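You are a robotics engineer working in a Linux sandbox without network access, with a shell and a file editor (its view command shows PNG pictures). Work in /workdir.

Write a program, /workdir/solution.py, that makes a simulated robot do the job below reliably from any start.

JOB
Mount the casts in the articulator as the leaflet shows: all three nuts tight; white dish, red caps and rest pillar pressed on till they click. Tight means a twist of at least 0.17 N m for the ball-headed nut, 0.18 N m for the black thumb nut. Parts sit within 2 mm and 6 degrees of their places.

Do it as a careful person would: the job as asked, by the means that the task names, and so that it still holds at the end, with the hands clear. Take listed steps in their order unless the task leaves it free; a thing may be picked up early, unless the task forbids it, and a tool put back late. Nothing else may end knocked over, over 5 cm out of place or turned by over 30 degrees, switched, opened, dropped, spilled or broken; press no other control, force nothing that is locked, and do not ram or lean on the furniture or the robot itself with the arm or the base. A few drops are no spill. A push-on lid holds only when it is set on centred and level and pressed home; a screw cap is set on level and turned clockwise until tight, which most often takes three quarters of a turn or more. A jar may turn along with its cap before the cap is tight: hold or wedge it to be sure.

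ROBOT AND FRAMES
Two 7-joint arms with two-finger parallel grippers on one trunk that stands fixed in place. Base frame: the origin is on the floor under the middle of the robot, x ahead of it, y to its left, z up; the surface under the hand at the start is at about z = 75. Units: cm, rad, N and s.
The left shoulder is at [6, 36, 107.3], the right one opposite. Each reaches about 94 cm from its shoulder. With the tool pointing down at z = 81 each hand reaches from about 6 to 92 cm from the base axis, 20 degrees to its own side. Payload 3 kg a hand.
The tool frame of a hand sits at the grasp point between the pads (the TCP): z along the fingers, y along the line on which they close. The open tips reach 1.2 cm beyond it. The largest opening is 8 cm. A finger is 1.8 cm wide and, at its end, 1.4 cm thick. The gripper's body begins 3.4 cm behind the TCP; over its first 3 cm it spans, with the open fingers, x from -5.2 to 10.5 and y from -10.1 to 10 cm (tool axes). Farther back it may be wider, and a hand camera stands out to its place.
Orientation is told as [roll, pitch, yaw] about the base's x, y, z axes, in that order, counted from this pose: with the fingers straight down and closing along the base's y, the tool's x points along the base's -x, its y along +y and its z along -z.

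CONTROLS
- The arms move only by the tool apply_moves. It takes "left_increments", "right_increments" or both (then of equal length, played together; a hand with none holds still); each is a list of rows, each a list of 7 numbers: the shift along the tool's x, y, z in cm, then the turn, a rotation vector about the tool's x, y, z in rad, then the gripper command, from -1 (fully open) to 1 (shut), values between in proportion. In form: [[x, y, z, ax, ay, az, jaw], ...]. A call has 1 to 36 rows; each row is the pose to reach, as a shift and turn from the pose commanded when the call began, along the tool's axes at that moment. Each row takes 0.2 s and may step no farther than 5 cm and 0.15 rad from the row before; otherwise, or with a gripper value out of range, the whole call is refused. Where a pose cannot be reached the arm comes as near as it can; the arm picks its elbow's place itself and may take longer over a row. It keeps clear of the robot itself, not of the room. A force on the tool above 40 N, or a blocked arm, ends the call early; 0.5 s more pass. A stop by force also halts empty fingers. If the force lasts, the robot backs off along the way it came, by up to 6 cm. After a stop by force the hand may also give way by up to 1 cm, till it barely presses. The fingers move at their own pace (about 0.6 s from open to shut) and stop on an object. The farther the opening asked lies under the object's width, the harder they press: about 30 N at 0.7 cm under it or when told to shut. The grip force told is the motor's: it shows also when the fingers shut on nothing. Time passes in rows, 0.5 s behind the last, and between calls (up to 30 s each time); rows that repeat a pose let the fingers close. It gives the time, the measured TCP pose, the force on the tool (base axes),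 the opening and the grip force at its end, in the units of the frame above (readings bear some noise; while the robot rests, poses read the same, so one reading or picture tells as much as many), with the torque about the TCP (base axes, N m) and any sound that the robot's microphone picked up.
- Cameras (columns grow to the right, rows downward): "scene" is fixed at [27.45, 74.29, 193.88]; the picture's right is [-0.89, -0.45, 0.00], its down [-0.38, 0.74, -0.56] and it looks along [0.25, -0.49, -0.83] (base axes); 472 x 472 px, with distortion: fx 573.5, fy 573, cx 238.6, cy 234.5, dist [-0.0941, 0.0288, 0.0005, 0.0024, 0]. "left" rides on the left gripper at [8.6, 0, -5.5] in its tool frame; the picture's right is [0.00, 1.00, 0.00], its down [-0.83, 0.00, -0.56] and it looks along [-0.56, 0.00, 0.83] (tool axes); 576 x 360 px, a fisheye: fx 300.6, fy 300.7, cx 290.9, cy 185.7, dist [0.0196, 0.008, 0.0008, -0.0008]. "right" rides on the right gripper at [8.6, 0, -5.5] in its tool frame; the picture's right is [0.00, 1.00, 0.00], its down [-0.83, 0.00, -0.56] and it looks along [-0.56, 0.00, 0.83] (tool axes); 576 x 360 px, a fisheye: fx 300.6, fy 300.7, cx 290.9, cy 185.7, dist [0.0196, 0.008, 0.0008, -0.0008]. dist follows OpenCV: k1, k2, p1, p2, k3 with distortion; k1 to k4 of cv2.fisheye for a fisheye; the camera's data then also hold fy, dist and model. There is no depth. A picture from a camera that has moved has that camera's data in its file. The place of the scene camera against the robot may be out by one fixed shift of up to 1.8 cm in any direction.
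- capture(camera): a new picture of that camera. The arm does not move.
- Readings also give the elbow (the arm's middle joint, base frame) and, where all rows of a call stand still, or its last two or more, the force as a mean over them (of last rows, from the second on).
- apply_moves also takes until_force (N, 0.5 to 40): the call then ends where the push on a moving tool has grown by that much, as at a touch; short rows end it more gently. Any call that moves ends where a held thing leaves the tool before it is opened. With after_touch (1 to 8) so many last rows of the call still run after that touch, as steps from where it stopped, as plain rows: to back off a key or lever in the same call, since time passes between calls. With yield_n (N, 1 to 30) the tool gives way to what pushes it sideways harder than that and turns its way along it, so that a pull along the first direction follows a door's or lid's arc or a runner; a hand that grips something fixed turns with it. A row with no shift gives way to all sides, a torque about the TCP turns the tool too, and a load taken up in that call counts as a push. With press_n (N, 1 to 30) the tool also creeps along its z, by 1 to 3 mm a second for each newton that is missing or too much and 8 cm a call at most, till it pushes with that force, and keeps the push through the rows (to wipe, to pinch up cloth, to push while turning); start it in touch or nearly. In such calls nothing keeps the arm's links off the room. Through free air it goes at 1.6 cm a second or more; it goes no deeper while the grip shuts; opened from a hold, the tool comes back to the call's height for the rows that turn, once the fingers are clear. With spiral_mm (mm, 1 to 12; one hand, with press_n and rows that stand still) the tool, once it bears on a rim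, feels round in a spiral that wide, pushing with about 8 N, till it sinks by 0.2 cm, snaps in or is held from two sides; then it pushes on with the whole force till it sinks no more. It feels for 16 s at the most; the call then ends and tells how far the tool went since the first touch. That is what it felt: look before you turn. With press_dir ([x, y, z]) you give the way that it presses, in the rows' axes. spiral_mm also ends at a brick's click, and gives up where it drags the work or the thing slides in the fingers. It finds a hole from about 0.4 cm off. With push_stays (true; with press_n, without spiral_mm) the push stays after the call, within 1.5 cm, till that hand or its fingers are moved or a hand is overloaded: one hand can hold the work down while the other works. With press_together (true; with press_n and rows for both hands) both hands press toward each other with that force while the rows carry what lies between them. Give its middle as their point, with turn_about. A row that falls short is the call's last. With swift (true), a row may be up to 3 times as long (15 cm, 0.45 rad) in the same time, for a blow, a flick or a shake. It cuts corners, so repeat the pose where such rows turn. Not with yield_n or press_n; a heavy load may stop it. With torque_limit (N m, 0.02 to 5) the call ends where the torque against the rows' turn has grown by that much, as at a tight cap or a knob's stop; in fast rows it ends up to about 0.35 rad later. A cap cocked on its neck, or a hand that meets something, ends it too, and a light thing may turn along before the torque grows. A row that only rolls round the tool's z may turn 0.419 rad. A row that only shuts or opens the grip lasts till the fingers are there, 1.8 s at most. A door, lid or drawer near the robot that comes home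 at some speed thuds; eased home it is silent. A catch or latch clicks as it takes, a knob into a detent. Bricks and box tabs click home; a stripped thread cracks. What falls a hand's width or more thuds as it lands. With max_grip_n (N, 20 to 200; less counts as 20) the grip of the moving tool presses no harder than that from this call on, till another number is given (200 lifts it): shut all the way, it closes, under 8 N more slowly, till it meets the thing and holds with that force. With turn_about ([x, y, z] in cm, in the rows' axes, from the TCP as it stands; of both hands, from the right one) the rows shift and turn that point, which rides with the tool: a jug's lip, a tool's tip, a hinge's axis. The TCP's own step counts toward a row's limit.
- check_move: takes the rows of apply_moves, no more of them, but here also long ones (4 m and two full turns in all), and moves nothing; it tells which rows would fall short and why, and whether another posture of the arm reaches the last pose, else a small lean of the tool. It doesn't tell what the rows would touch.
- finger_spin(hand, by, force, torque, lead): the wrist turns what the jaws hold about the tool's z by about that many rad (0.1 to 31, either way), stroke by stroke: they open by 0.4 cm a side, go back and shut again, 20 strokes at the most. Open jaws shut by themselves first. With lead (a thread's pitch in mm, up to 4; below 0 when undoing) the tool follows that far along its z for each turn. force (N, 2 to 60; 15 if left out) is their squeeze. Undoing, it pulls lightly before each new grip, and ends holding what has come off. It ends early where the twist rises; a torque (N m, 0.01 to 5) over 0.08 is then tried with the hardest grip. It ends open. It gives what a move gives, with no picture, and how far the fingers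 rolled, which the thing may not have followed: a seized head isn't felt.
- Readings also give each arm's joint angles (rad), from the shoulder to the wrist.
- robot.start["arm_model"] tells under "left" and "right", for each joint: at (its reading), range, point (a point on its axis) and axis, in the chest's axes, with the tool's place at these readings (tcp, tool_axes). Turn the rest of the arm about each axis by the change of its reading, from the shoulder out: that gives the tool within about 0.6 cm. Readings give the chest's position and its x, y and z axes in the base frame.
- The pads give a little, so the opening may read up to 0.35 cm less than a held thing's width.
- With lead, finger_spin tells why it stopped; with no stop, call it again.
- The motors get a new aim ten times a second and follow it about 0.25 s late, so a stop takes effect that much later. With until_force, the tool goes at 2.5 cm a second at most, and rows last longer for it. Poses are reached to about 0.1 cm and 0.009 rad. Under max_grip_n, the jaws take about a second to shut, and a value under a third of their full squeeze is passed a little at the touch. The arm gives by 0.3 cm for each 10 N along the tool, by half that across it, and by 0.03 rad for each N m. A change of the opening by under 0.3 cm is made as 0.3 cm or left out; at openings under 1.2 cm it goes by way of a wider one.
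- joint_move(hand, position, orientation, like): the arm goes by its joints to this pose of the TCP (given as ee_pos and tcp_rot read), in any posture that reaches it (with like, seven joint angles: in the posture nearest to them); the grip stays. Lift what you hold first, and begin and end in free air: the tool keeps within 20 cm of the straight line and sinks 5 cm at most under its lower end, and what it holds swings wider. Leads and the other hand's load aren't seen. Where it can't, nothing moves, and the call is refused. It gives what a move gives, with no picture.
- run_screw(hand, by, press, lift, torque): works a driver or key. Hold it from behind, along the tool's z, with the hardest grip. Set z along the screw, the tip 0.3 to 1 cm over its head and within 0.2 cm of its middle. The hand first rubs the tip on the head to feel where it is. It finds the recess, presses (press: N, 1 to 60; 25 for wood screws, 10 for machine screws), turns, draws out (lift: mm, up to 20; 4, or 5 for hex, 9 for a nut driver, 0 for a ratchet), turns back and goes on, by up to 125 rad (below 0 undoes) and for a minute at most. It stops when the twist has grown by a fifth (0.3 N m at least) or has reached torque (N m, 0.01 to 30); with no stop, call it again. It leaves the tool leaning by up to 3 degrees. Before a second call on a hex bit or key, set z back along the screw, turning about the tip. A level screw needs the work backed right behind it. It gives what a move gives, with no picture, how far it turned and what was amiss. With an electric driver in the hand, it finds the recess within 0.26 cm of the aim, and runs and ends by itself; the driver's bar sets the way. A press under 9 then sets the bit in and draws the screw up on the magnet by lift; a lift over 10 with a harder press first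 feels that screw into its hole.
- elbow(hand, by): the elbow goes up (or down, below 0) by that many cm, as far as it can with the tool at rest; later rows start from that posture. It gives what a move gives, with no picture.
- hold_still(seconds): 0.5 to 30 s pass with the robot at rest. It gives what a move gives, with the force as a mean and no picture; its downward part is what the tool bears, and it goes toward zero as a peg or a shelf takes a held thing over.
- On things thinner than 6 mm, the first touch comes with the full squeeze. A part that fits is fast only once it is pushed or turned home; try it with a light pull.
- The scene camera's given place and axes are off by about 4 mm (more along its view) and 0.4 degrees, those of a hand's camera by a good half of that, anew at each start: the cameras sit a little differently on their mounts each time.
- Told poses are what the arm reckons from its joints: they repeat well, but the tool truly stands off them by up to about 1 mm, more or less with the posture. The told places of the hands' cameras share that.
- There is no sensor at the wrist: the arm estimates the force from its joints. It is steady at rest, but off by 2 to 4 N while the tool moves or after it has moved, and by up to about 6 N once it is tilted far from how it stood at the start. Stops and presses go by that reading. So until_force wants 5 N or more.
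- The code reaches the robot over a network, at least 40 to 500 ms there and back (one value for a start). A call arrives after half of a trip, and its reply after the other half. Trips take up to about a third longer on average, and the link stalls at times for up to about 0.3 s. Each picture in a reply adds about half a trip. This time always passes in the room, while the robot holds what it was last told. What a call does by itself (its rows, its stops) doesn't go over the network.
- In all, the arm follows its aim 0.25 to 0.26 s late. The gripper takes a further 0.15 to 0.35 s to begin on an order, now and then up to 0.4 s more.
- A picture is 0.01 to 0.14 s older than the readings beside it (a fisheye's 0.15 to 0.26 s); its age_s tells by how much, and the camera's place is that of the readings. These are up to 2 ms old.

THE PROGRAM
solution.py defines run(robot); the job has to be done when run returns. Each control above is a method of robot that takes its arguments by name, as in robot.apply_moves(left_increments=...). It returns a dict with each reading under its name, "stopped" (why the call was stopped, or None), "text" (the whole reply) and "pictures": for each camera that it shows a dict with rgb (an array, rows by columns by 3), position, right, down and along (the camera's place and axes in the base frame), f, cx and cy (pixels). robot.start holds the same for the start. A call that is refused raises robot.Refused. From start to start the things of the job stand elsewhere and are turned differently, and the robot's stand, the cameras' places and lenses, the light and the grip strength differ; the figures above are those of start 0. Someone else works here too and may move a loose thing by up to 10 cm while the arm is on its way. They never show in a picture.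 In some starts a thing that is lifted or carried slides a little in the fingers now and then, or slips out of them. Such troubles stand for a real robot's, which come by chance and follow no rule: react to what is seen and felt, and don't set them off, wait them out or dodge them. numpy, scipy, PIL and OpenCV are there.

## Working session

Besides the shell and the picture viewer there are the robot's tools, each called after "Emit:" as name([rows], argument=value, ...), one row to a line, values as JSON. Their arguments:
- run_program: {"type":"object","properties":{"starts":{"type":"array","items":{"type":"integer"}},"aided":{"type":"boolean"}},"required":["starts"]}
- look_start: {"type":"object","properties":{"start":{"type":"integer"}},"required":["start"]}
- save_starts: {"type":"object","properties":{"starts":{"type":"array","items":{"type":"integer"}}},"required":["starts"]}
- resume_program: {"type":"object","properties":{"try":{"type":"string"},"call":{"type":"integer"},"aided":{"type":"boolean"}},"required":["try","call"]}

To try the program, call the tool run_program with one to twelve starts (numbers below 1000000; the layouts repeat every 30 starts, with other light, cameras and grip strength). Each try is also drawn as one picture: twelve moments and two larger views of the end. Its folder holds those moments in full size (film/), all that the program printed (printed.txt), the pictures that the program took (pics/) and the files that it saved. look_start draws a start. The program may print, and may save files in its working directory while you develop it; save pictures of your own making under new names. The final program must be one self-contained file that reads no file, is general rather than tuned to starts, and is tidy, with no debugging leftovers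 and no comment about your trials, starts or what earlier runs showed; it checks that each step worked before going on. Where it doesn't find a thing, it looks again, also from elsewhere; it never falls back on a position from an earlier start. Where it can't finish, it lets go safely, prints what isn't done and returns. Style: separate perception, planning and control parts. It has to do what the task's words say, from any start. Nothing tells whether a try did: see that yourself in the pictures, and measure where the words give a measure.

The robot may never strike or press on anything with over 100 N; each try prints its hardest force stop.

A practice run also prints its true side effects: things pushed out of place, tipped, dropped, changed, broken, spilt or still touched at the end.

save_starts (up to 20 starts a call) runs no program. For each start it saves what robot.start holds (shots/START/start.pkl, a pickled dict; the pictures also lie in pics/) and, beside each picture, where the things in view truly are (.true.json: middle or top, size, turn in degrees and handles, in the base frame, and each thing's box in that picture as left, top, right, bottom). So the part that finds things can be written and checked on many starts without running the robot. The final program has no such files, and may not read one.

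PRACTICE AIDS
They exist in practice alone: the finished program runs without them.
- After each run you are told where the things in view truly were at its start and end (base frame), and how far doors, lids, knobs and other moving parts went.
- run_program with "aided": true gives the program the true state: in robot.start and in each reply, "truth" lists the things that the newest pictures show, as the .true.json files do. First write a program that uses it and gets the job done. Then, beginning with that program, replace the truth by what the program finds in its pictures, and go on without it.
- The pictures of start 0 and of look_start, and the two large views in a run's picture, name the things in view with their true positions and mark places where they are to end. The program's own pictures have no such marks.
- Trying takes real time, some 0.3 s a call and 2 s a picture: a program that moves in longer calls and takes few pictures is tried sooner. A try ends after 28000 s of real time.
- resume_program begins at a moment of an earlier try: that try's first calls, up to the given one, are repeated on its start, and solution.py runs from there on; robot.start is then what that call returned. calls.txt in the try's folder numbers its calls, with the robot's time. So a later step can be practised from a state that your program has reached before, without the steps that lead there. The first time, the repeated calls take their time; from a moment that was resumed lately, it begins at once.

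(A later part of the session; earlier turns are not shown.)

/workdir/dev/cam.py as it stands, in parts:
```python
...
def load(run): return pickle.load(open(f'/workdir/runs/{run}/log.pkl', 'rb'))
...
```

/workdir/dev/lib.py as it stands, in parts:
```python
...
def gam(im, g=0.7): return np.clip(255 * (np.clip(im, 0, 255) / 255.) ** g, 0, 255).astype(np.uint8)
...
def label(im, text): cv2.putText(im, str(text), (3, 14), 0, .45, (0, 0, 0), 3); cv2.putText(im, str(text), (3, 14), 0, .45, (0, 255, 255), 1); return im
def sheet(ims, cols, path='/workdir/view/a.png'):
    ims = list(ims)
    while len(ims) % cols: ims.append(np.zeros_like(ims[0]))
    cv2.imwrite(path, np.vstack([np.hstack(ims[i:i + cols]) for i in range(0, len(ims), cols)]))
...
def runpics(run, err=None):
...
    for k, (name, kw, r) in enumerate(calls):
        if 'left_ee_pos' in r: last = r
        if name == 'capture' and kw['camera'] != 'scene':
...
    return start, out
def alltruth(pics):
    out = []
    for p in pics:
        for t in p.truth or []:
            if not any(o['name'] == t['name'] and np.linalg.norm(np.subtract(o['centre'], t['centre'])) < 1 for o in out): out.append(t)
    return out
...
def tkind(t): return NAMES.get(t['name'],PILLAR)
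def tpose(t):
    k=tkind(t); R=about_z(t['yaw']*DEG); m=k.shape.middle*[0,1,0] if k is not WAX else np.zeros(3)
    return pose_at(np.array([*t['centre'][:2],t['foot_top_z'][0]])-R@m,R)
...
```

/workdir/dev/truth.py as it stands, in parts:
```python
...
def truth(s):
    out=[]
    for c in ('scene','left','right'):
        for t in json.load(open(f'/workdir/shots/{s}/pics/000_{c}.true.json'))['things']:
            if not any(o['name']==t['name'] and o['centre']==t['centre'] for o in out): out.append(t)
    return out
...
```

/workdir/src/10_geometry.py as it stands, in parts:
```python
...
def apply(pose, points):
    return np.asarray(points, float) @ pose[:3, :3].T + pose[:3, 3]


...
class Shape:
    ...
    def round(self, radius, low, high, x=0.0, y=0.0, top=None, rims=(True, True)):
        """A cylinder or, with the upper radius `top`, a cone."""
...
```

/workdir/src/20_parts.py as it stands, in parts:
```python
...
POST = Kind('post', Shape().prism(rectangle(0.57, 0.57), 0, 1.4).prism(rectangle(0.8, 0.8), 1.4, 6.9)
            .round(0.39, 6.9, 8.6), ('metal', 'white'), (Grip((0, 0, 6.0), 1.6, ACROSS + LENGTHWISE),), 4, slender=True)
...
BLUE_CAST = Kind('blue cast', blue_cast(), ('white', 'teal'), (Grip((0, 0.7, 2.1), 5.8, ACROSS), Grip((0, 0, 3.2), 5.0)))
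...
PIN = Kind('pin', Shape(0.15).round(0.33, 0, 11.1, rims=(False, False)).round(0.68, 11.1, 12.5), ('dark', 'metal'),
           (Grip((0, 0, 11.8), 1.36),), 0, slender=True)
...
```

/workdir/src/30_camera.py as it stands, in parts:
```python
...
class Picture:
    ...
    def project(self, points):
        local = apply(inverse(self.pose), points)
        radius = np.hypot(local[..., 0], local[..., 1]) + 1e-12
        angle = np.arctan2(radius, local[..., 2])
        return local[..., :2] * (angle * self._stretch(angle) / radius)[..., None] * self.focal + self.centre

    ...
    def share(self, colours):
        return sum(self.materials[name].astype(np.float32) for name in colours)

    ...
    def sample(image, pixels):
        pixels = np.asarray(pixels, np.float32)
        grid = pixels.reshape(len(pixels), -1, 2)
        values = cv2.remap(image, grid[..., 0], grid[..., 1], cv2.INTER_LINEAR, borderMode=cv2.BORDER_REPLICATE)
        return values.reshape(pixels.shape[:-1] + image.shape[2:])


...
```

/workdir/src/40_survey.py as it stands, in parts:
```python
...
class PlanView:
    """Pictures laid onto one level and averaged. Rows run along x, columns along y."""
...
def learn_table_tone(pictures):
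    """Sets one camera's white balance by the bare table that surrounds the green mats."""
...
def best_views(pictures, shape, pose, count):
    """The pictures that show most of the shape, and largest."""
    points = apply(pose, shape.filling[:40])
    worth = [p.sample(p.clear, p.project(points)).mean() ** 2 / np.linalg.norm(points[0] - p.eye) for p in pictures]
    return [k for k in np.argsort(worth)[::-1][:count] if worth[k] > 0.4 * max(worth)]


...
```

```bash
cd /workdir && cat dev/x_phys.py dev/recorder.py dev/lib.py dev/build.sh dev/x_survey.py dev/t4.py
```

```text
NAMES={'ball-headed nut':NUT,'black thumb nut':THUMB_NUT,'blue mounted cast':BLUE_CAST,'blue mounting plate':BLUE_PLATE,'cross brace':BRACE,'incisal pin':PIN,'lower articulator frame':LOWER,'orange mounting plate':ORANGE_PLATE,'red joint cap':CAP,'red wax bite':WAX,'square post':POST,'upper articulator frame':UPPER,'white incisal dish':DISH,'yellow mounted cast':YELLOW_CAST}
def tkind(t): return NAMES.get(t['name'],PILLAR)
def tpose(t):
    k=tkind(t); R=about_z(t['yaw']*DEG); m=k.shape.middle*[0,1,0] if k is not WAX else np.zeros(3)
    return pose_at(np.array([*t['centre'][:2],t['centre'][2]-t['size'][2]/2])-R@m,R)
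PLACES=[(DISH,(0,NOSE_Y,1.6),.7,'click'),(POST,(-HINGE_X,HINGE_Y,1.7),1.5,''),(POST,(HINGE_X,HINGE_Y,1.7),1.5,''),(BRACE,(0,HINGE_Y,8.6),1.7,''),
 (NUT,(-HINGE_X,HINGE_Y,9.4),.9,'screw'),(NUT,(HINGE_X,HINGE_Y,9.4),.9,'screw'),(BLUE_PLATE,(0,0,1.6),.7,''),(YELLOW_CAST,(0,0,2.6),.62,''),(WAX,(0,-.5,5.95),.5,''),(BLUE_CAST,(0,0,6.7),.5,''),
 (ORANGE_PLATE,(0,0,10.4),.62,''),(UPPER,(0,0,11.4),1.9,''),(PIN,(0,NOSE_Y,2.6),10.7,''),(THUMB_NUT,(0,0,12.4),.9,'screw'),(CAP,(-HINGE_X,HINGE_Y,12.4),.5,'click'),(CAP,(HINGE_X,HINGE_Y,12.4),.5,'click'),(PILLAR,(0,HINGE_Y,12.4),.7,'click')]
def extra(r):
    return [l for l in r['text'].split('\n') if not l.startswith(('left','right','chest','t:','truth'))]
def rel(scene,pose):
    l=inverse(scene.frame.pose)@pose; return l[:3,3].round(2).tolist(),(turn_of(l)/DEG).round(1).tolist()
def tlog(robot,scene,kind):
    for t in robot.calls[-1][2].get('truth') or []:
        if tkind(t) is kind and np.linalg.norm(np.subtract(t['centre'],scene.frame.middle)[:2])<9: log('   truth',t['name'],t['centre'],t['foot_top_z'],t['yaw'],t['tilt'],apply(inverse(scene.frame.pose),t['centre']))
def park(arm,scene):
    arm.aim_jaws(8); arm.travel(tool_pose([38,38*arm.side,107],0,.25),scene.obstacles())
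def use(arm,arms,scene):
    for o in arms:
        if o is not arm and np.linalg.norm(o.pose[:3,3]-[38,38*o.side,107])>3: park(o,scene)
def see_frame(scene,pics,extra=()):
    whole=Shape().add(LOWER.shape,np.eye(4))
    for p in scene.mounted: whole.add(p.kind.shape,p.pose)
    f=fit_shape(whole,scene.frame.pose,pics,belief([.5,.5,.08],[.002,.002,.05]),list(extra),COARSE[1:]+FINE,limit=800)
    d=inverse(scene.frame.pose)@f.pose; log('  frame',f.score,f.seen,d[:3,3],turn_of(d)/DEG); scene.frame.pose=f.pose
def setup(robot,arms):
    for arm in arms: arm.go([tool_pose([39,34*arm.side,106],0,.25)])
    pics=[]
    for arm in arms:
        mine=[]
        for x,y in((39,34),(63,34),(63,11),(39,11)):
            arm.go([tool_pose([x,y*arm.side,106],0,.25)],rest=1); mine.append(arm.picture()); mine[-1].truth=robot.calls[-1][2]['truth']
        arm.go([tool_pose([38,38*arm.side,107],0,.25)]); learn_table_tone(mine); calibrate_on_fingers(mine[0]); pics+=mine; log(arm.name,arm.camera.mount_error[:3,3],turn_of(arm.camera.mount_error)/DEG)
    desk=find_desk(pics); T=[]
    for p in pics:
        for t in p.truth:
            if not any(o['name']==t['name'] and np.linalg.norm(np.subtract(o['centre'],t['centre']))<1 for o in T): T.append(t)
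    parts=[Part(tkind(t),tpose(t)) for t in T]; frame=[p for p in parts if p.kind is LOWER][0]; parts.remove(frame); parts=[p for p in parts if p.kind is not PILLAR]
    F=Finder(pics,desk,parts+[frame],low=(desk.front,desk.right),high=(desk.front+60,10))
    for k,n in((CAP,2),(PILLAR,1)):
        while sum(p.kind is k for p in parts)<n:
            b=F.find(k,k.rests[:1] if k is CAP else k.rests[1:2])[0]; parts.append(b); F.take(b); log('found',k.name,b.middle,b.rating)
    scene=Scene(desk,frame,parts); scene.fixtures=[apply(p.pose,Shape().body(rectangle(1.1,1.1),0,2.8).skin) for p in parts if p.kind.slender]
    for arm in arms:
        use(arm,arms,scene); mine=[]
        for yaw in(-70,0,70):
            arm.travel(tool_pose(frame.middle+[0,0,12],yaw*DEG),scene.obstacles()); mine.append(arm.picture())
        see_frame(scene,mine); sc=calibrate(arm.camera,[(p,LOWER.shape,False) for p in mine]+[(mine[1],finger_marks(8.0),True)],FINE,frame.pose)
        log(arm.name,sc,arm.camera.mount_error[:3,3],turn_of(arm.camera.mount_error)/DEG); see_frame(scene,mine); tlog(robot,scene,LOWER)
    return scene
def step(robot,arms,scene,kind,at,entry,how):
    place=lambda:scene.frame.pose@pose_at(at)
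    part=[p for p in scene.loose if p.kind is kind][0]; log('==',kind.name)
    part.pose=steadied(kind,part.pose); move=Planner(arms,scene,part,place(),how=='screw').direct()
    arm=move.arm if move else arms[int(part.middle[1]<0)]; use(arm,arms,scene); arm.aim_jaws(8); pics=[]
    for v in viewpoints(arm,scene,part,part.pose@move.grasp if move else arm.pose): arm.travel(v,scene.obstacles()); pics.append(arm.picture())
    fits=[fit_shape(kind.shape,turned_about(part.pose,turn(v),part.middle),pics,belief([.5,.5,.4],[.2,.2,.2]),[o.blocker for o in scene.others(part) if np.linalg.norm(o.middle-part.middle)<15],COARSE+FINE) for v in([0,0,0],[.3,0,0],[-.3,0,0],[0,.3,0],[0,-.3,0])]
    f=max(fits,key=lambda f:f.score); log('  seen',f.score,f.growth*100,f.pose[:3,3],tilt_of(f.pose)/DEG,apply(f.pose,kind.shape.middle)-part.middle); part.pose=steadied(kind,f.pose)
    move=Planner([arm],scene,part,place(),how=='screw').direct()
    tool=part.pose@move.grasp; log('  move',arm.name,move.opening,'pick lean',np.arccos(-tool[2,2])/DEG,'grasp',move.grasp[:3,3],'put',rel(scene,move.target@move.grasp@pose_at([0,0,0],DOWN)))
    arm.aim_jaws(move.opening); top=apply(part.pose,kind.shape.corners)[:,2].max()
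    arm.travel(shifted(tool,UP*(top+2.4-tool[2,3])),scene.obstacles()); s=arm.follow([tool],step=.6,until_force=9); log('  down',s,arm.pose[:3,3]-tool[:3,3],arm.force)
    s=arm.set_jaws(0); log('  grip',s,arm.opening,arm._reading('finger_force'),arm.force,arm.pose[:3,3]-tool[:3,3]); hold=inverse(arm.pose)@part.pose; hold[1,3]-=apply(hold,move.grasp[:3,3])[1]
    scene.loose.remove(part); arm.go([shifted(arm.pose,UP*(3.6 if kind.slender else 1.5))],step=1.0)
    local=inverse(scene.frame.pose)@move.target; hold0=hold
    def aim(h): return shifted(scene.frame.pose@local@inverse(hold),UP*h)
    for n,h in enumerate((max(entry+4.0,11-aim(0)[2,3]+75+at[2]/2),entry+.5)):
        if n==0: arm.travel(aim(h),scene.obstacles(),(kind.shape,hold))
        else: arm.go([aim(h)],step=2,rest=1)
        p=arm.picture(); log('  off',arm.pose[:3,3]-aim(h)[:3,3]); was=scene.frame.pose; see_frame(scene,[p],[(kind.shape,arm.pose@hold)])
        if n: scene.frame.pose=blend(was,scene.frame.pose,.3)
        f=fit_shape(kind.shape,arm.pose@hold,[p],belief([.1,.04,.06],[.015,.04,.03],arm.pose[:3,:3]),(),COARSE[1:]+FINE,anchor=arm.pose@hold0); new=inverse(arm.pose)@f.pose
        log('  hand',f.score,f.growth*100,apply(new,kind.shape.middle)-apply(hold0,kind.shape.middle),turn_of(new@inverse(hold0))/DEG,arm.opening); hold=new; tlog(robot,scene,kind)
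    arm.go([aim(entry+.4)],step=1,rest=1); f0=arm.force; log('  off',arm.pose[:3,3]-aim(entry+.4)[:3,3])
    if how=='screw' and PROBE:
        down=list(map(float,arm.pose[:3,:3].T@-UP))
        for ax in(1,0):
            for d in(-.3,-.2,-.1,0,.1,.2,.3):
                o=scene.frame.pose[:3,ax]*d; arm.go([shifted(aim(entry+.6),o)],step=1,rest=1); s=arm.follow([shifted(aim(0),o)],step=.15,until_force=6); log('  probe',ax,d,rel(scene,arm.pose@hold)[0]); arm.go([shifted(arm.aim,UP*.8)])
        arm.go([aim(entry+.5)],step=1,rest=1)
    s=arm.follow([aim(-.3)],step=.2 if entry<3 else .4,until_force=8); log('  insert',bool(s),rel(scene,arm.pose@hold),arm.force-f0)
    down=list(map(float,arm.pose[:3,:3].T@-UP))
    if how!='screw' and (arm.pose@hold)[2,3]-aim(0)[2,3]+aim(0)[2,3]-(scene.frame.pose@local)[2,3]>.3 and how!='click':
        s=arm.rows([arm.aim]*3,press_n=10,spiral_mm=3,press_dir=down); log('  spiral',s,rel(scene,arm.pose@hold),arm.force-f0,extra(arm.reply))
    if how=='click':
        for n in(12,20,30):
            s=arm.rows([arm.aim]*8,press_n=n,press_dir=down); log('  press',n,s,rel(scene,arm.pose@hold),arm.force-f0,extra(arm.reply))
            if 'heard' in arm.reply['text']: break
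    if how=='screw':
        for n in range(3):
            a=arm.aim; s=arm.rows([a@pose_at([0,0,0],about_z(.2*(k+1))) for k in range(3)]+[a@pose_at([0,0,0],about_z(.6))]*3,press_n=7); log('  turn',s,rel(scene,arm.pose@hold),arm.force-f0,arm._reading('moment'),extra(arm.reply))
        arm.picture(); tlog(robot,scene,kind)
        for n in range(6):
            r=arm.call('finger_spin',hand=arm.name,by=6.3,force=20,torque=.22,lead=1.5); log('  spin',rel(scene,arm.pose@hold),arm.opening,arm.force-f0,r['stopped'],extra(r)); arm.aim_jaws(arm.opening); arm.picture(); tlog(robot,scene,kind)
            if r['stopped']: break
    arm.set_jaws(move.width+RELEASE_SPARE); log('  open',arm.opening,arm.force-f0,rel(scene,arm.pose@hold),extra(arm.reply))
    done=Part(kind,local); scene.mounted.append(done); arm.go([shifted(arm.pose,UP*5)],step=3); arm.aim_jaws(8); pics=[]
    me=scene.articulator()[-1]; scene.mounted.pop(); scene.loose.append(me)
    for v in viewpoints(arm,scene,me,arm.pose)[::-1]: arm.travel(v,scene.obstacles()); pics.append(arm.picture())
    scene.loose.pop(); see_frame(scene,pics,[me.blocker])
    f=fit_shape(kind.shape,scene.frame.pose@local,pics,belief([.3,.3,.3],[.05,.05,.1]),[p.blocker for p in scene.articulator()],COARSE+FINE); log('  result',f.score,f.growth*100,rel(scene,f.pose)); tlog(robot,scene,kind)
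    done.pose=inverse(scene.frame.pose)@f.pose if f.score>.4 else local; scene.mounted.append(done)
KINDS={k.name:k for k in list(NAMES.values())+[PILLAR]}
def freeze(arms,scene,start):
    ps=lambda L:[(p.kind.name,p.pose) for p in L]
    d=scene.desk; return dict(start=start,cams=[(a.camera.mount_error,a.camera.table_tone,a.jaw) for a in arms],desk=(d.front,d.right,d.left,d.mats,d.leaflet),frame=scene.frame.pose,loose=ps(scene.loose),mounted=ps(scene.mounted),fix=scene.fixtures,count=Recorder.count)
def run(robot):
    import os
    resume=open('/workdir/dev/resume.txt').read().split() if os.path.exists('/workdir/dev/resume.txt') else None
    S=pickle.load(open(resume[0],'rb')) if resume else None
    now=robot.start; robot=Recorder(robot,S and S['start']); arms=[Arm(robot,'left'),Arm(robot,'right')]
    try:
        if S:
            Recorder.count=S['count']; ps=lambda L:[Part(KINDS[n],p) for n,p in L]
            scene=Scene(Desk(*S['desk']),Part(LOWER,S['frame']),ps(S['loose']),ps(S['mounted']),S['fix'])
            for a,c in zip(arms,S['cams']): a.camera.mount_error,a.camera.table_tone,a.jaw=c; a.call('hold_still',seconds=.5)
        else: scene=setup(robot,arms)
        for n in range(len(scene.mounted),int(resume[1]) if resume and len(resume)>1 else LAST):
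            pickle.dump(freeze(arms,scene,robot.start),open(f'state{n}.pkl','wb')); log('state',n)
            step(robot,arms,scene,*PLACES[n])
        pickle.dump(freeze(arms,scene,robot.start),open(f'state{n+1}.pkl','wb')); log('state',n+1)
    finally:
        robot.save()
LAST=6
PROBE=True


import pickle, time
_log = open('log.txt', 'a')
_t0 = time.time()
def log(*a):
    print(f'[{Recorder.count} {time.time() - _t0:.0f}s]', *[np.round(x, 2).tolist() if isinstance(x, (np.ndarray, np.floating)) else round(x, 2) if isinstance(x, float) else x for x in a], file=_log, flush=True)

class Recorder:
    """Development only: keeps every call and reply."""
    count = 0
    def __init__(self, robot, start=None):
        self._robot, self.start, self.Refused, self.calls = robot, start or robot.start, robot.Refused, []
        self.truth = {}
    def __getattr__(self, name):
        if name.startswith('__'): raise AttributeError(name)
        def call(**kw):
            r = getattr(self._robot, name)(**kw)
            Recorder.count += 1
            self.calls.append((name, kw, r))
            return r
        return call
    def save(self):
        pickle.dump((self.start, self.calls), open('calls.pkl', 'wb'))
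"""loads the source parts into one namespace for offline work"""
import glob, pickle, sys
for _f in sorted(glob.glob('/workdir/src/*.py')): exec(compile(open(_f).read(), _f, 'exec'), globals())
def gam(im, g=0.7): return np.clip(255 * (np.clip(im, 0, 255) / 255.) ** g, 0, 255).astype(np.uint8)
def oldpics(run, err=None):
    out = []; cams = {n: Camera(np.eye(4) if err is None else err[n]) for n in ('left', 'right')}
    for p in pickle.load(open(f'/workdir/runs/{run}/log.pkl', 'rb')):
        q = Picture(p, pose_at(p['tcp'], p['R']), p['width'], cams[p['hand']]); q.tag, q.hand, q.truth = p['tag'], p['hand'], p['truth']; out.append(q)
    return out
def overlay(pic, items, n=400, half=None, blockers=(), centre=None, mask=False):
    """crop around the first item with the models' edge points; items: [(shape, pose)]"""
    if centre is None: centre = apply(items[0][1], items[0][0].middle)
    half = half or items[0][0].radius * 1.15
    c = pic.project(centre); h = half * 300 / np.linalg.norm(centre - pic.eye); s = n / (2 * h)
    M = np.array([[s, 0, n / 2 - s * c[0]], [0, s, n / 2 - s * c[1]]])
    src = pic.rgb * (0.7 + 0.3 * pic.clear[..., None]) if mask else pic.rgb
    im = np.ascontiguousarray(gam(cv2.warpAffine(src, M, (n, n), flags=cv2.INTER_CUBIC))[..., ::-1])
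    for k, (shape, pose) in enumerate(items):
        e = EdgeSearch(shape, pose, pic, 3, list(blockers) + items[:k] + items[k + 1:])
        if not e.count: continue
        q = e.match(pose, 1.8)[2]
        for uv, w in zip(e.pixels * s + M[:, 2], q):
            cv2.circle(im, tuple(int(v) for v in np.round(uv * 8)), 9, (0, 255, 0) if w > 0.35 else (255, 0, 255), -1, cv2.LINE_AA, 3)
    return np.ascontiguousarray(im[::-1, ::-1])
def label(im, text): cv2.putText(im, str(text), (3, 14), 0, .45, (0, 0, 0), 3); cv2.putText(im, str(text), (3, 14), 0, .45, (0, 255, 255), 1); return im
def sheet(ims, cols, path='/workdir/view/a.png'):
    ims = list(ims)
    while len(ims) % cols: ims.append(np.zeros_like(ims[0]))
    cv2.imwrite(path, np.vstack([np.hstack(ims[i:i + cols]) for i in range(0, len(ims), cols)]))
def plane_view(pic, pose, z, half, res, step=1):
    import cam
    n = int(2 * half / res); X, Y = np.meshgrid((np.arange(n) + .5) * res - half, half - (np.arange(n) + .5) * res)
    im = pic.sample(pic.rgb, pic.project(apply(pose, np.stack([X, Y, 0 * X + z], -1))))
    return cam.grid(np.ascontiguousarray(gam(im)[..., ::-1]), -half, -half, res, step, True)
def side_view(pic, pose, half, res, zc):
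    import cam
    d = apply(inverse(pose), pic.eye); ex = unit(np.cross(UP, d * [1, 1, 0]))
    n = int(2 * half / res); X, Y = np.meshgrid((np.arange(n) + .5) * res - half, zc + half - (np.arange(n) + .5) * res)
    im = pic.sample(pic.rgb, pic.project(apply(pose, X[..., None] * ex + Y[..., None] * UP)))
    return cam.grid(np.ascontiguousarray(gam(im)[..., ::-1]), -half, -zc - half, res, .5, True)
def refine_dims(build, dims, sets, free=None, rounds=7, verbose=True, sig=0.15):
    """sets: list of dict(pose, pics, prior[, blockers]); refines dims and poses together"""
    free = list(dims) if free is None else free; d0 = dict(dims); dims = dict(dims); anchors = [s['pose'].copy() for s in sets]
    for it in range(rounds):
        spread = [4, 3, 2, 1.5, 1.2, 1, 1, 1, 1, 1][it]; shape = build(**dims); alts = [build(**{**dims, k: dims[k] + 1e-4}) for k in free]
        n = len(free); N = np.zeros((n + 6 * len(sets),) * 2); b = np.zeros(len(N)); N[:n, :n] = np.eye(n) / sig ** 2; b[:n] = -np.array([dims[k] - d0[k] for k in free]) / sig ** 2; sc = []
        for j, s in enumerate(sets):
            pose = s['pose']; pivot = apply(pose, shape.middle); sl = slice(n + 6 * j, n + 6 * j + 6); N[sl, sl] += s['prior']
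            b[sl] -= s['prior'] @ np.concatenate([pose[:3, 3] - anchors[j][:3, 3], turn_of(pose[:3, :3] @ anchors[j][:3, :3].T)])
            for pic in s['pics']:
                e = EdgeSearch(shape, pose, pic, 6, s.get('blockers', ()), limit=5000)
                if not e.count: continue
                P, miss, q = e.match(pose, spread); eye = apply(inverse(pose), pic.eye); J = np.zeros((e.count, len(N))); base = shape.edges_from(eye)[0]
                for k, a in enumerate(alts):
                    pts = a.edges_from(eye)[0]
                    if len(pts) == len(base): J[:, k] = (((pts - base)[e.index] / 1e-4) @ pose[:3, :3].T * e.gradient).sum(1)
                J[:, sl] = np.hstack([e.gradient, np.cross(P - pivot, e.gradient)]); W = J * (q / (0.6 * spread) ** 2)[:, None]; N += W.T @ J; b += W.T @ miss; sc.append(q.mean())
        x = np.linalg.solve(N, b)
        for k, v in zip(free, x): dims[k] += v
        for j, s in enumerate(sets):
            st = x[n + 6 * j:n + 6 * j + 6]; s['pose'] = shifted(turned_about(s['pose'], turn(st[3:]), apply(s['pose'], shape.middle)), st[:3])
    if verbose: print(build.__name__, {k: round(float(v), 3) for k, v in dims.items()}, np.round(np.mean(sc), 2))
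    return dims
def reply_pose(r, n): return pose_at(r[n + '_ee_pos'], Rotation.from_euler('xyz', r[n + '_tcp_rot']).as_matrix() @ DOWN)
def runpics(run, err=None):
    start, calls = pickle.load(open(f'/workdir/runs/{run}/calls.pkl', 'rb')); out = []; last = start; cams = {n: Camera(np.eye(4) if err is None else err[n]) for n in ('left', 'right')}
    for k, (name, kw, r) in enumerate(calls):
        if 'left_ee_pos' in r: last = r
        if name == 'capture' and kw['camera'] != 'scene':
            n = kw['camera']; q = Picture(r['pictures'][n], reply_pose(last, n), last[n + '_gripper_width'], cams[n]); q.hand, q.truth, q.call = n, r.get('truth'), k + 1; out.append(q)
    return start, out
def alltruth(pics):
    out = []
    for p in pics:
        for t in p.truth or []:
            if not any(o['name'] == t['name'] and np.linalg.norm(np.subtract(o['centre'], t['centre'])) < 1 for o in out): out.append(t)
    return out
NAMES={'ball-headed nut':NUT,'black thumb nut':THUMB_NUT,'blue mounted cast':BLUE_CAST,'blue mounting plate':BLUE_PLATE,'cross brace':BRACE,'incisal pin':PIN,'lower articulator frame':LOWER,'orange mounting plate':ORANGE_PLATE,'red joint cap':CAP,'red wax bite':WAX,'square post':POST,'upper articulator frame':UPPER,'white incisal dish':DISH,'yellow mounted cast':YELLOW_CAST}
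def tkind(t): return NAMES.get(t['name'],PILLAR)
def tpose(t):
    k=tkind(t); R=about_z(t['yaw']*DEG); m=k.shape.middle*[0,1,0] if k is not WAX else np.zeros(3)
    return pose_at(np.array([*t['centre'][:2],t['foot_top_z'][0]])-R@m,R)
def shotpics(s):
    import truth
    st=pickle.load(open(f'/workdir/shots/{s}/start.pkl','rb')); out=[]
    for n in('left','right'):
        p=Picture(st['pictures'][n],reply_pose(st,n),8.0,Camera()); p.hand=n; out.append(p)
    return st,out,truth.truth(s)
def showcalls(run,a,b):
    st,calls=pickle.load(open(f'/workdir/runs/{run}/calls.pkl','rb'))
    for k in range(a-1,min(b,len(calls))):
        name,kw,r=calls[k]
        if name=='capture': print(k+1,'capture',kw['camera']); continue
        n='left' if 'left_increments' in kw or kw.get('hand')=='left' else 'right'; rows=kw.get(n+'_increments')
        print(k+1,n[0],len(rows) if rows else name,np.round(rows[-1],2).tolist() if rows else '',{a:(np.round(b,2).tolist() if not isinstance(b,str) else b) for a,b in kw.items() if 'incr' not in a},'->',r[n+'_ee_pos'],r[n+'_tcp_rot'],r[n+'_force'],r[n+'_gripper_width'],(r['stopped'] or '')[:60])
#!/bin/bash
# build.sh [dev files...]: concatenates src/*.py and the given dev files into solution.py
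cd /workdir; cat src/*.py "$@" > solution.py; python3 -m py_compile solution.py && wc -l solution.py

def run(robot):
    robot = Recorder(robot)
    try:
        arms = [Arm(robot, 'left'), Arm(robot, 'right')]
        for arm in arms:
            arm.follow([tool_pose([39, 34 * arm.side, 106], 0, 0.25)], rest=1)
        for arm in arms:
            for x, y in ((39, 34), (65, 34), (65, 11), (39, 11)):
                s = arm.follow([tool_pose([x, y * arm.side, 106], 0, 0.25)], rest=2)
                if s: print(arm.name, x, y, s)
                arm.picture()
            arm.follow([tool_pose([39, 34 * arm.side, 106], 0, 0.25)])
    finally:
        robot.save()
from lib import *
import time
ORDER=[LOWER,UPPER,BLUE_CAST,BRACE,YELLOW_CAST,BLUE_PLATE,ORANGE_PLATE,WAX,POST,POST,PIN,NUT,NUT,CAP,CAP,DISH,THUMB_NUT,PILLAR]
for run in sys.argv[1:]:
    st,P=runpics(run); T=alltruth(P); t0=time.time()
    for n in('left','right'):
        Q=[p for p in P if p.hand==n]; learn_table_tone(Q); calibrate_on_fingers(Q[0])
    d=find_desk(P); print(run,'front %.1f right %.1f left %.1f'%(d.front,d.right,d.left),d.leaflet[:2,3].round(1),round(yaw_of(d.leaflet)/DEG),[(m.mean(0).round(1).tolist(),np.linalg.norm(np.diff(m[:3],axis=0),axis=1).round(1).tolist()) for m in d.mats],round(time.time()-t0,1))
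    F=Finder(P,d,low=(d.front,d.right),high=(d.front+60,d.left)); out=[]
    for k in ORDER:
        rests=k.rests if k in(NUT,CAP,PILLAR,DISH) else k.rests[:1]
        c=F.find(k,rests)
        if not c: out.append(f'{k.name}: NONE'); continue
        b=c[0]; F.take(b); tt=[t for t in T if tkind(t) is k]; e=min([np.linalg.norm(b.middle-t['centre']) for t in tt] or [-1])
        other=[x.rating for x in c if min([np.linalg.norm(x.middle-t['centre']) for t in tt]+[np.linalg.norm(x.middle-b.middle)])>1.5]
        out.append(f'{k.name[:9]} {b.rating:.2f}/{max(other or [0]):.2f} e{e:.1f} t{tilt_of(b.pose)/DEG:.0f}')
    print('   ',' | '.join(out),round(time.time()-t0,1))
```

View /workdir/view/leaf.png

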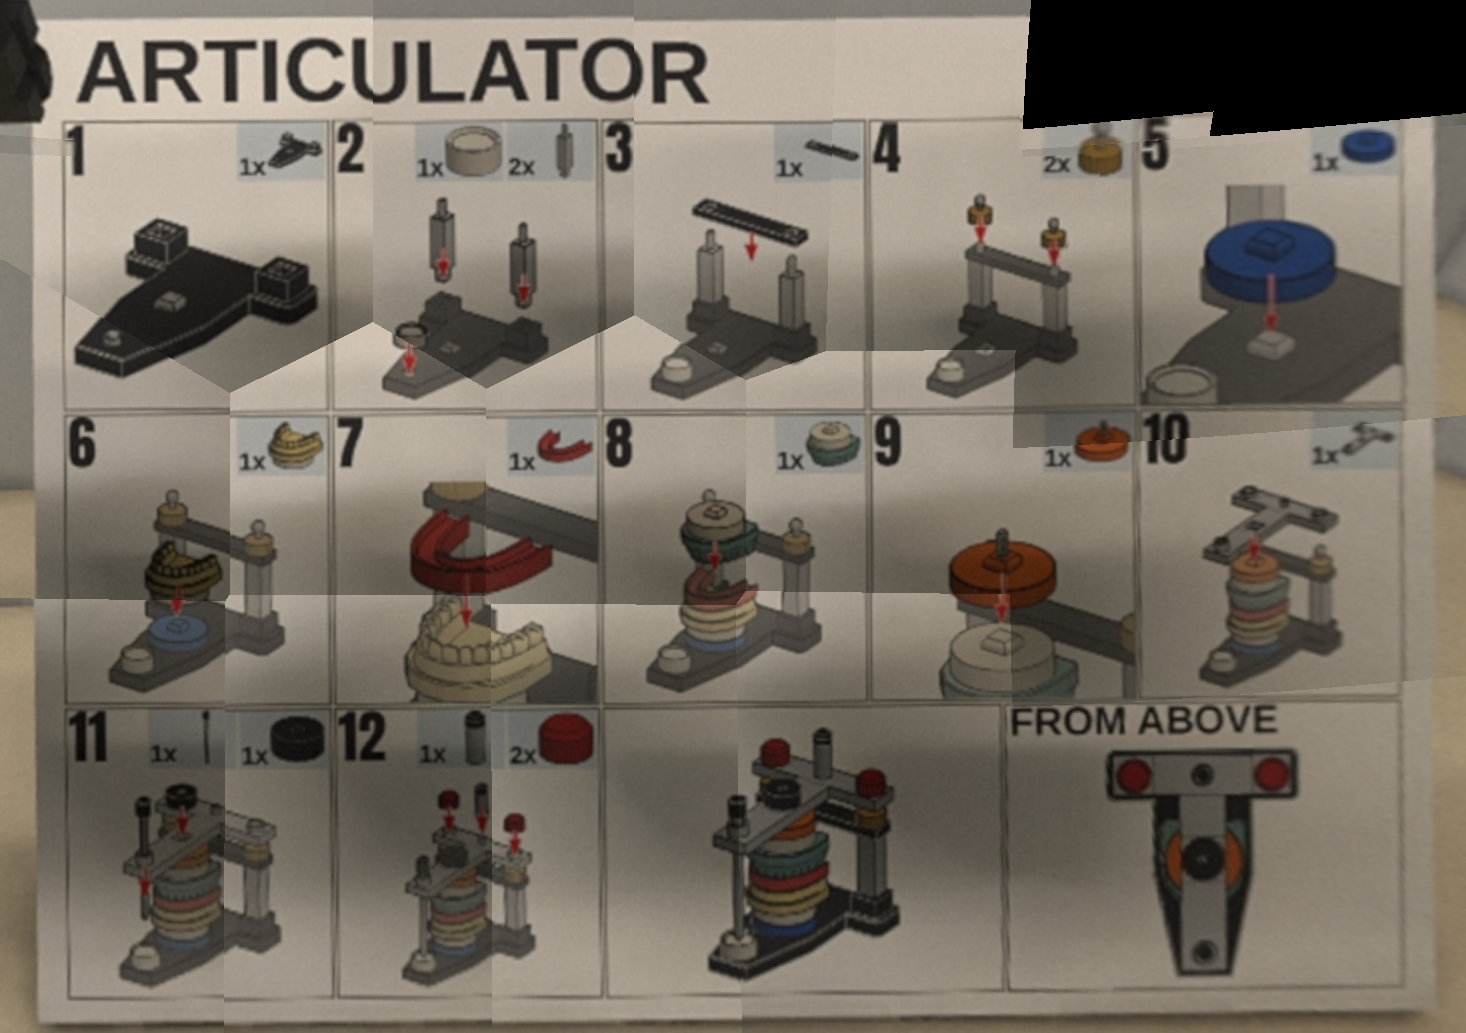

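```bash
cd /workdir && for d in runs/008_start3*; do stat -c '%y %n' $d/calls.pkl $d/printed.txt | cut -c12-23,36-; done; ls runs/011_start22; cat runs/011_start22/printed.txt | head -30; tail -22 runs/011_start22/log.txt | cut -c1-260; cat dev/truth.py; cd dev; python3 - <<'E'
import truth, numpy as np
for s in range(30):
    T=truth.truth(s)
    f=[t for t in T if t['name'].startswith('lower')][0]
    print(s,'F',np.round(f['centre'][:2]).astype(int).tolist(),round(f['yaw']),'|',' '.join(f"{t['name'].split()[0][:4]}{t['name'].split()[-1][:4]}:{t['tilt']:.0f}" for t in T if t.get('tilt',0)>3),'| far',' '.join(f"{t['name'].split()[0][:4]}{t['name'].split()[-1][:4]}" for t in T if np.hypot(t['centre'][0]-6,abs(t['centre'][1])-36)>79))
E
```

```text
04:39:59.508 runs/008_start30/calls.pkl
04:39:21.665 runs/008_start30/printed.txt
04:40:01.252 runs/008_start31/calls.pkl
04:39:22.696 runs/008_start31/printed.txt
04:40:01.468 runs/008_start32/calls.pkl
04:39:22.903 runs/008_start32/printed.txt
04:40:02.564 runs/008_start33/calls.pkl
04:39:23.061 runs/008_start33/printed.txt
04:40:38.624 runs/008_start34/calls.pkl
04:40:01.624 runs/008_start34/printed.txt
04:40:34.496 runs/008_start35/calls.pkl
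04:40:01.596 runs/008_start35/printed.txt
calls.pkl
calls.txt
film
film.png
log.txt
pics
printed.txt
solution.py
state4.pkl
state5.pkl
[176 328s]   insert True ([-4.4, 5.61, 10.27], [-0.9, 0.2, 179.6]) [0.5, -0.7, 0.6]
[177 332s]   turn None ([-4.43, 5.59, 10.25], [-0.8, -0.3, 145.1]) [0.6, -1.1, 4.3] [0.12, 0.17, -0.04] []
[178 336s]   turn None ([-4.43, 5.57, 10.24], [-1.1, -0.6, 111.0]) [-0.8, -0.8, 4.1] [0.14, 0.23, 0.06] []
[179 340s]   turn None ([-4.41, 5.57, 10.23], [-1.1, -0.4, 76.5]) [-0.2, -0.5, 4.3] [-0.11, 0.3, -0.05] []
[180 341s]    truth ball-headed nut [60.4, 7.5, 86.5] [85.1, 88.0] 119.0 0 [-4.36, 5.63, 11.64]
[181 380s]   spin ([-4.5, 5.53, 10.09], [-1.0, -0.4, 75.7]) 3.8 [-0.1, -1.0, -0.9] None ['fingers rolled: 6.301', 'strokes: 4']
[182 382s]    truth ball-headed nut [60.3, 7.6, 86.4] [85.0, 87.9] 118.0 0 [-4.46, 5.53, 11.54]
[183 418s]   spin ([-4.48, 5.52, 10.05], [-1.5, -0.2, 74.6]) 3.8 [0.7, -1.5, -0.3] None ['fingers rolled: 6.301', 'strokes: 4']
[184 419s]    truth ball-headed nut [60.3, 7.6, 86.3] [84.8, 87.7] 117.0 0 [-4.46, 5.53, 11.44]
[185 463s]   spin ([-4.49, 5.52, 10.02], [-1.6, 0.1, 73.6]) 3.8 [0.1, -1.2, 0.4] None ['fingers rolled: 6.301', 'strokes: 4']
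[186 465s]    truth ball-headed nut [60.3, 7.6, 86.2] [84.7, 87.6] 116.0 0 [-4.46, 5.53, 11.34]
[187 505s]   spin ([-4.54, 5.58, 10.07], [-2.0, 0.2, 72.5]) 3.8 [0.3, -0.6, 0.4] None ['fingers rolled: 6.301', 'strokes: 4']
[188 507s]    truth ball-headed nut [60.3, 7.6, 86.0] [84.6, 87.5] 118.0 0 [-4.46, 5.53, 11.14]
[189 547s]   spin ([-4.59, 5.61, 10.02], [-1.9, 0.5, 71.3]) 3.8 [1.2, -0.8, -0.1] None ['fingers rolled: 6.301', 'strokes: 4']
[190 548s]    truth ball-headed nut [60.3, 7.6, 85.9] [84.5, 87.4] 115.0 0 [-4.46, 5.53, 11.04]
[191 589s]   spin ([-4.5, 5.62, 10.02], [-1.8, 0.3, 15.9]) 3.76 [0.6, -1.1, 0.0] the twist at the wrist rose to the torque asked for ['fingers rolled: 4.992', 'strokes: 4', 'stopped: the twist at the wrist rose to the torque asked for']
[192 591s]    truth ball-headed nut [60.3, 7.6, 85.8] [84.4, 87.3] -148.0 0 [-4.46, 5.54, 10.94]
[193 592s]   open 3.37 [0.6, -1.1, -0.1] ([-4.5, 5.62, 10.03], [-1.8, 0.3, 15.9]) []
[198 599s]   frame 0.61 0.92 [0.14, -0.1, -0.02] [0.17, 0.03, -0.21]
[198 599s]   result 0.66 -0.17 ([-4.61, 5.64, 9.49], [-0.0, 2.7, -180.0])
[198 599s]    truth ball-headed nut [60.3, 7.6, 85.8] [84.4, 87.3] -148.0 0 [-4.62, 5.65, 10.94]
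[198 599s] state 5
import json, numpy as np
def truth(s):
    out=[]
    for c in ('scene','left','right'):
        for t in json.load(open(f'/workdir/shots/{s}/pics/000_{c}.true.json'))['things']:
            if not any(o['name']==t['name'] and o['centre']==t['centre'] for o in out): out.append(t)
    return out
if __name__=='__main__':
    names={}
    for s in range(30):
        for t in truth(s): names.setdefault(t['name'],[]).append((s,t))
    for n,l in names.items():
        print(n,len(l),{tuple(t['size']) for s,t in l}, {k for s,t in l for k in t})
        print('   ',' | '.join(f"{s}:{t['centre'][0]:.0f},{t['centre'][1]:.0f},{t['foot_top_z'][0]} y{t['yaw']:.0f}"+(f" t{t['tilt']}" if t['tilt'] else '') for s,t in l))
0 F [73, 4] -85 | bluecast:14 uppefram:6 redcap:27 | far redcap
1 F [52, -12] -81 | uppefram:5 | far 
2 F [68, 8] -78 | uppefram:6 | far bluecast
3 F [65, 9] -80 |  | far blueplat
4 F [77, 8] -92 | uppefram:7 blacnut:27 | far bluecast
5 F [56, 1] -103 | uppefram:6 redcap:180 | far 
6 F [74, 6] -90 | whitdish:30 | far redbite
7 F [74, 10] -99 | uppefram:8 | far redbite
8 F [70, -2] -82 | blueplat:15 uppefram:11 | far ballnut
9 F [65, -3] -84 | uppefram:5 | far 
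10 F [66, 9] -80 | bluecast:13 uppefram:8 | far blueplat
11 F [61, -1] -96 | oranplat:15 uppefram:6 whitdish:25 | far 
12 F [62, 8] -77 | bluecast:11 ballnut:116 | far 
13 F [70, 7] -98 | redbite:8 uppefram:8 | far blueplat whitdish
14 F [70, -2] -99 | redbite:12 oranplat:14 | far ballnut
15 F [70, -4] -90 | uppefram:9 ballnut:116 ballnut:23 | far blacnut
16 F [52, -2] -98 | bluecast:10 uppefram:5 ballnut:29 | far 
17 F [72, -3] -80 | uppefram:7 ballnut:30 | far 
18 F [72, 8] -75 | blueplat:13 redbite:9 redcap:33 | far uppefram
19 F [70, -4] -81 | blueplat:10 bluecast:13 | far redcap
20 F [66, -4] -97 | redbite:11 blacnut:28 | far blueplat ballnut
21 F [70, -12] -78 | redbite:11 | far blueplat
22 F [54, 4] -93 | bluecast:11 blacnut:22 | far 
23 F [50, -3] -86 | uppefram:5 whitdish:30 redcap:29 | far 
24 F [52, -2] -87 | bluecast:11 uppefram:8 | far 
25 F [71, 8] -98 | bluecast:14 | far blueplat
26 F [62, 7] -93 | bluecast:11 | far 
27 F [68, 1] -102 | blueplat:10 uppefram:8 blacnut:32 | far oranplat
28 F [73, 3] -101 | uppefram:4 | far 
29 F [73, -5] -94 | ballnut:26 blacnut:32 redcap:29 | far crosbrac
```

```bash
cd /workdir/dev && cat > t5.py <<'E'
from lib import *
ims=[]
for run in sys.argv[1:]:
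    st,P=runpics(run); P=P[:8]
    v=PlanView(P,75.4); tot=0;w=0
    for k,p in enumerate(P):
        c=v.weights[k]**3*p.sample(p.clear,v.pixels[k]); tot=tot+c[...,None]*p.sample(p.rgb,v.pixels[k]); w=w+c
    im=np.ascontiguousarray(gam(tot/(w[...,None]+1e-12))[::-1,::-1,::-1]); ims.append(label(cv2.resize(im,None,fx=1.4,fy=1.4),run))
sheet(ims,2)
E
python3 t5.py 008_start3{0,1,2,3,4,5}
```

```text
(no output)
```

View /workdir/view/a.png

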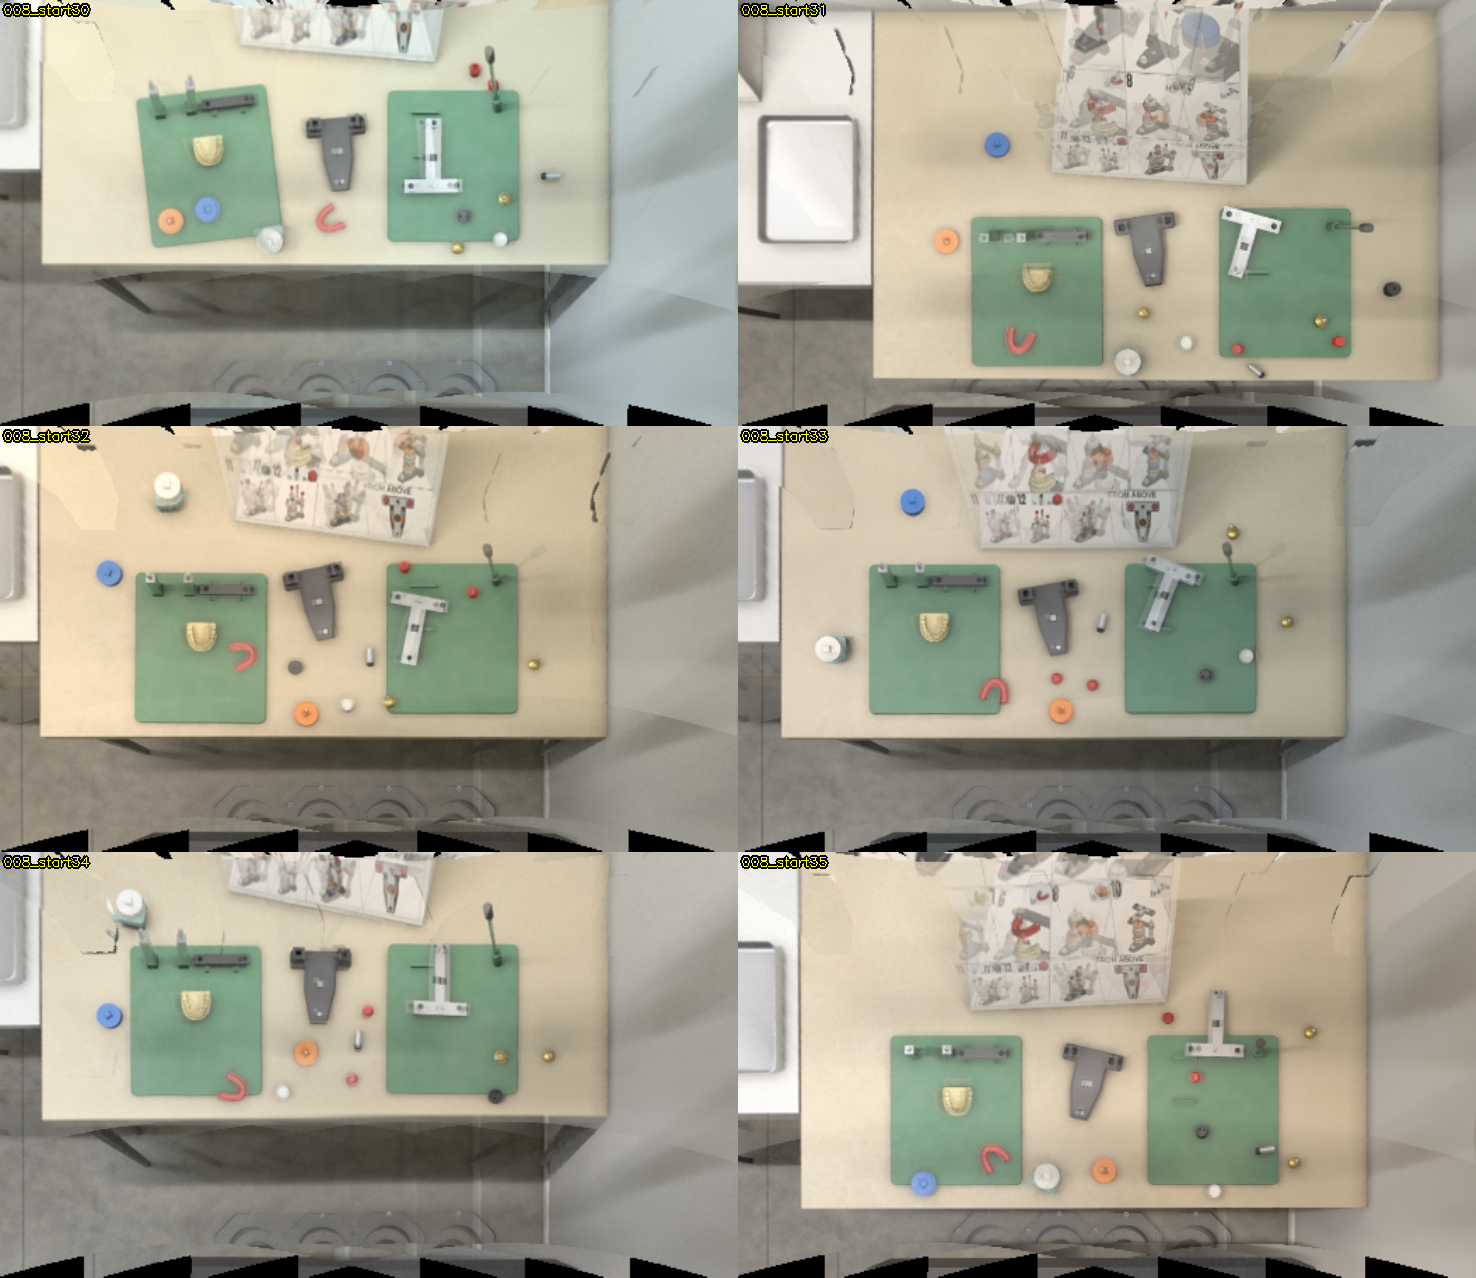

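```bash
cd /workdir/dev && cat > t6.py <<'E'
from lib import *
ims=[]
for run in sys.argv[1:]:
    st,P=runpics(run); P=P[:8]; T=alltruth(P)
    for n in('left','right'):
        Q=[p for p in P if p.hand==n]; learn_table_tone(Q)
    row=[];row2=[]
    for k in (POST,PIN,BLUE_CAST):
        for t in [t for t in T if tkind(t) is k][:2]:
            pose=tpose(t)
            for j in best_views(P,k.shape,pose,2)[:2 if k is PIN else 1]:
                p=P[j]; c=p.project(apply(pose,k.shape.middle)); h=k.shape.radius*1.1*300/np.linalg.norm(pose[:3,3]-p.eye); n=140; s=n/(2*h); M=np.array([[s,0,n/2-s*c[0]],[0,s,n/2-s*c[1]]])
                row.append(gam(cv2.warpAffine(p.rgb,M,(n,n),flags=cv2.INTER_CUBIC))[::-1,::-1,::-1])
                m=np.stack([p.share(('teal','dark')),p.share(('mat',))*.5+p.share(('teal',)),p.share(('metal','white'))],-1)*255
                row2.append(cv2.warpAffine(m,M,(n,n)).clip(0,255).astype(np.uint8)[::-1,::-1])
    while len(row)<5: row.append(row[0]*0); row2.append(row[0]*0)
    ims+=row+row2
sheet(ims,10)
st,calls=pickle.load(open('/workdir/runs/010_start22/calls.pkl','rb'))
print([ (k,v) for n,kw,r in calls if 'heard' in r['text'] for k,v in r.items() if k not in('text','pictures','truth') and not k.startswith(('left','right'))])
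E
python3 t6.py 008_start3{0,1,2,3,4,5}
```

```text
[('stopped', None), ('t', 82.2), ('chest position', [-0.05, -0.01, 107.28]), ('chest axes', [[1.0, 0.0, 0.0005], [0.0, 1.0, 0.0002], [-0.0005, -0.0002, 1.0]]), ('heard', 'snap')]
```

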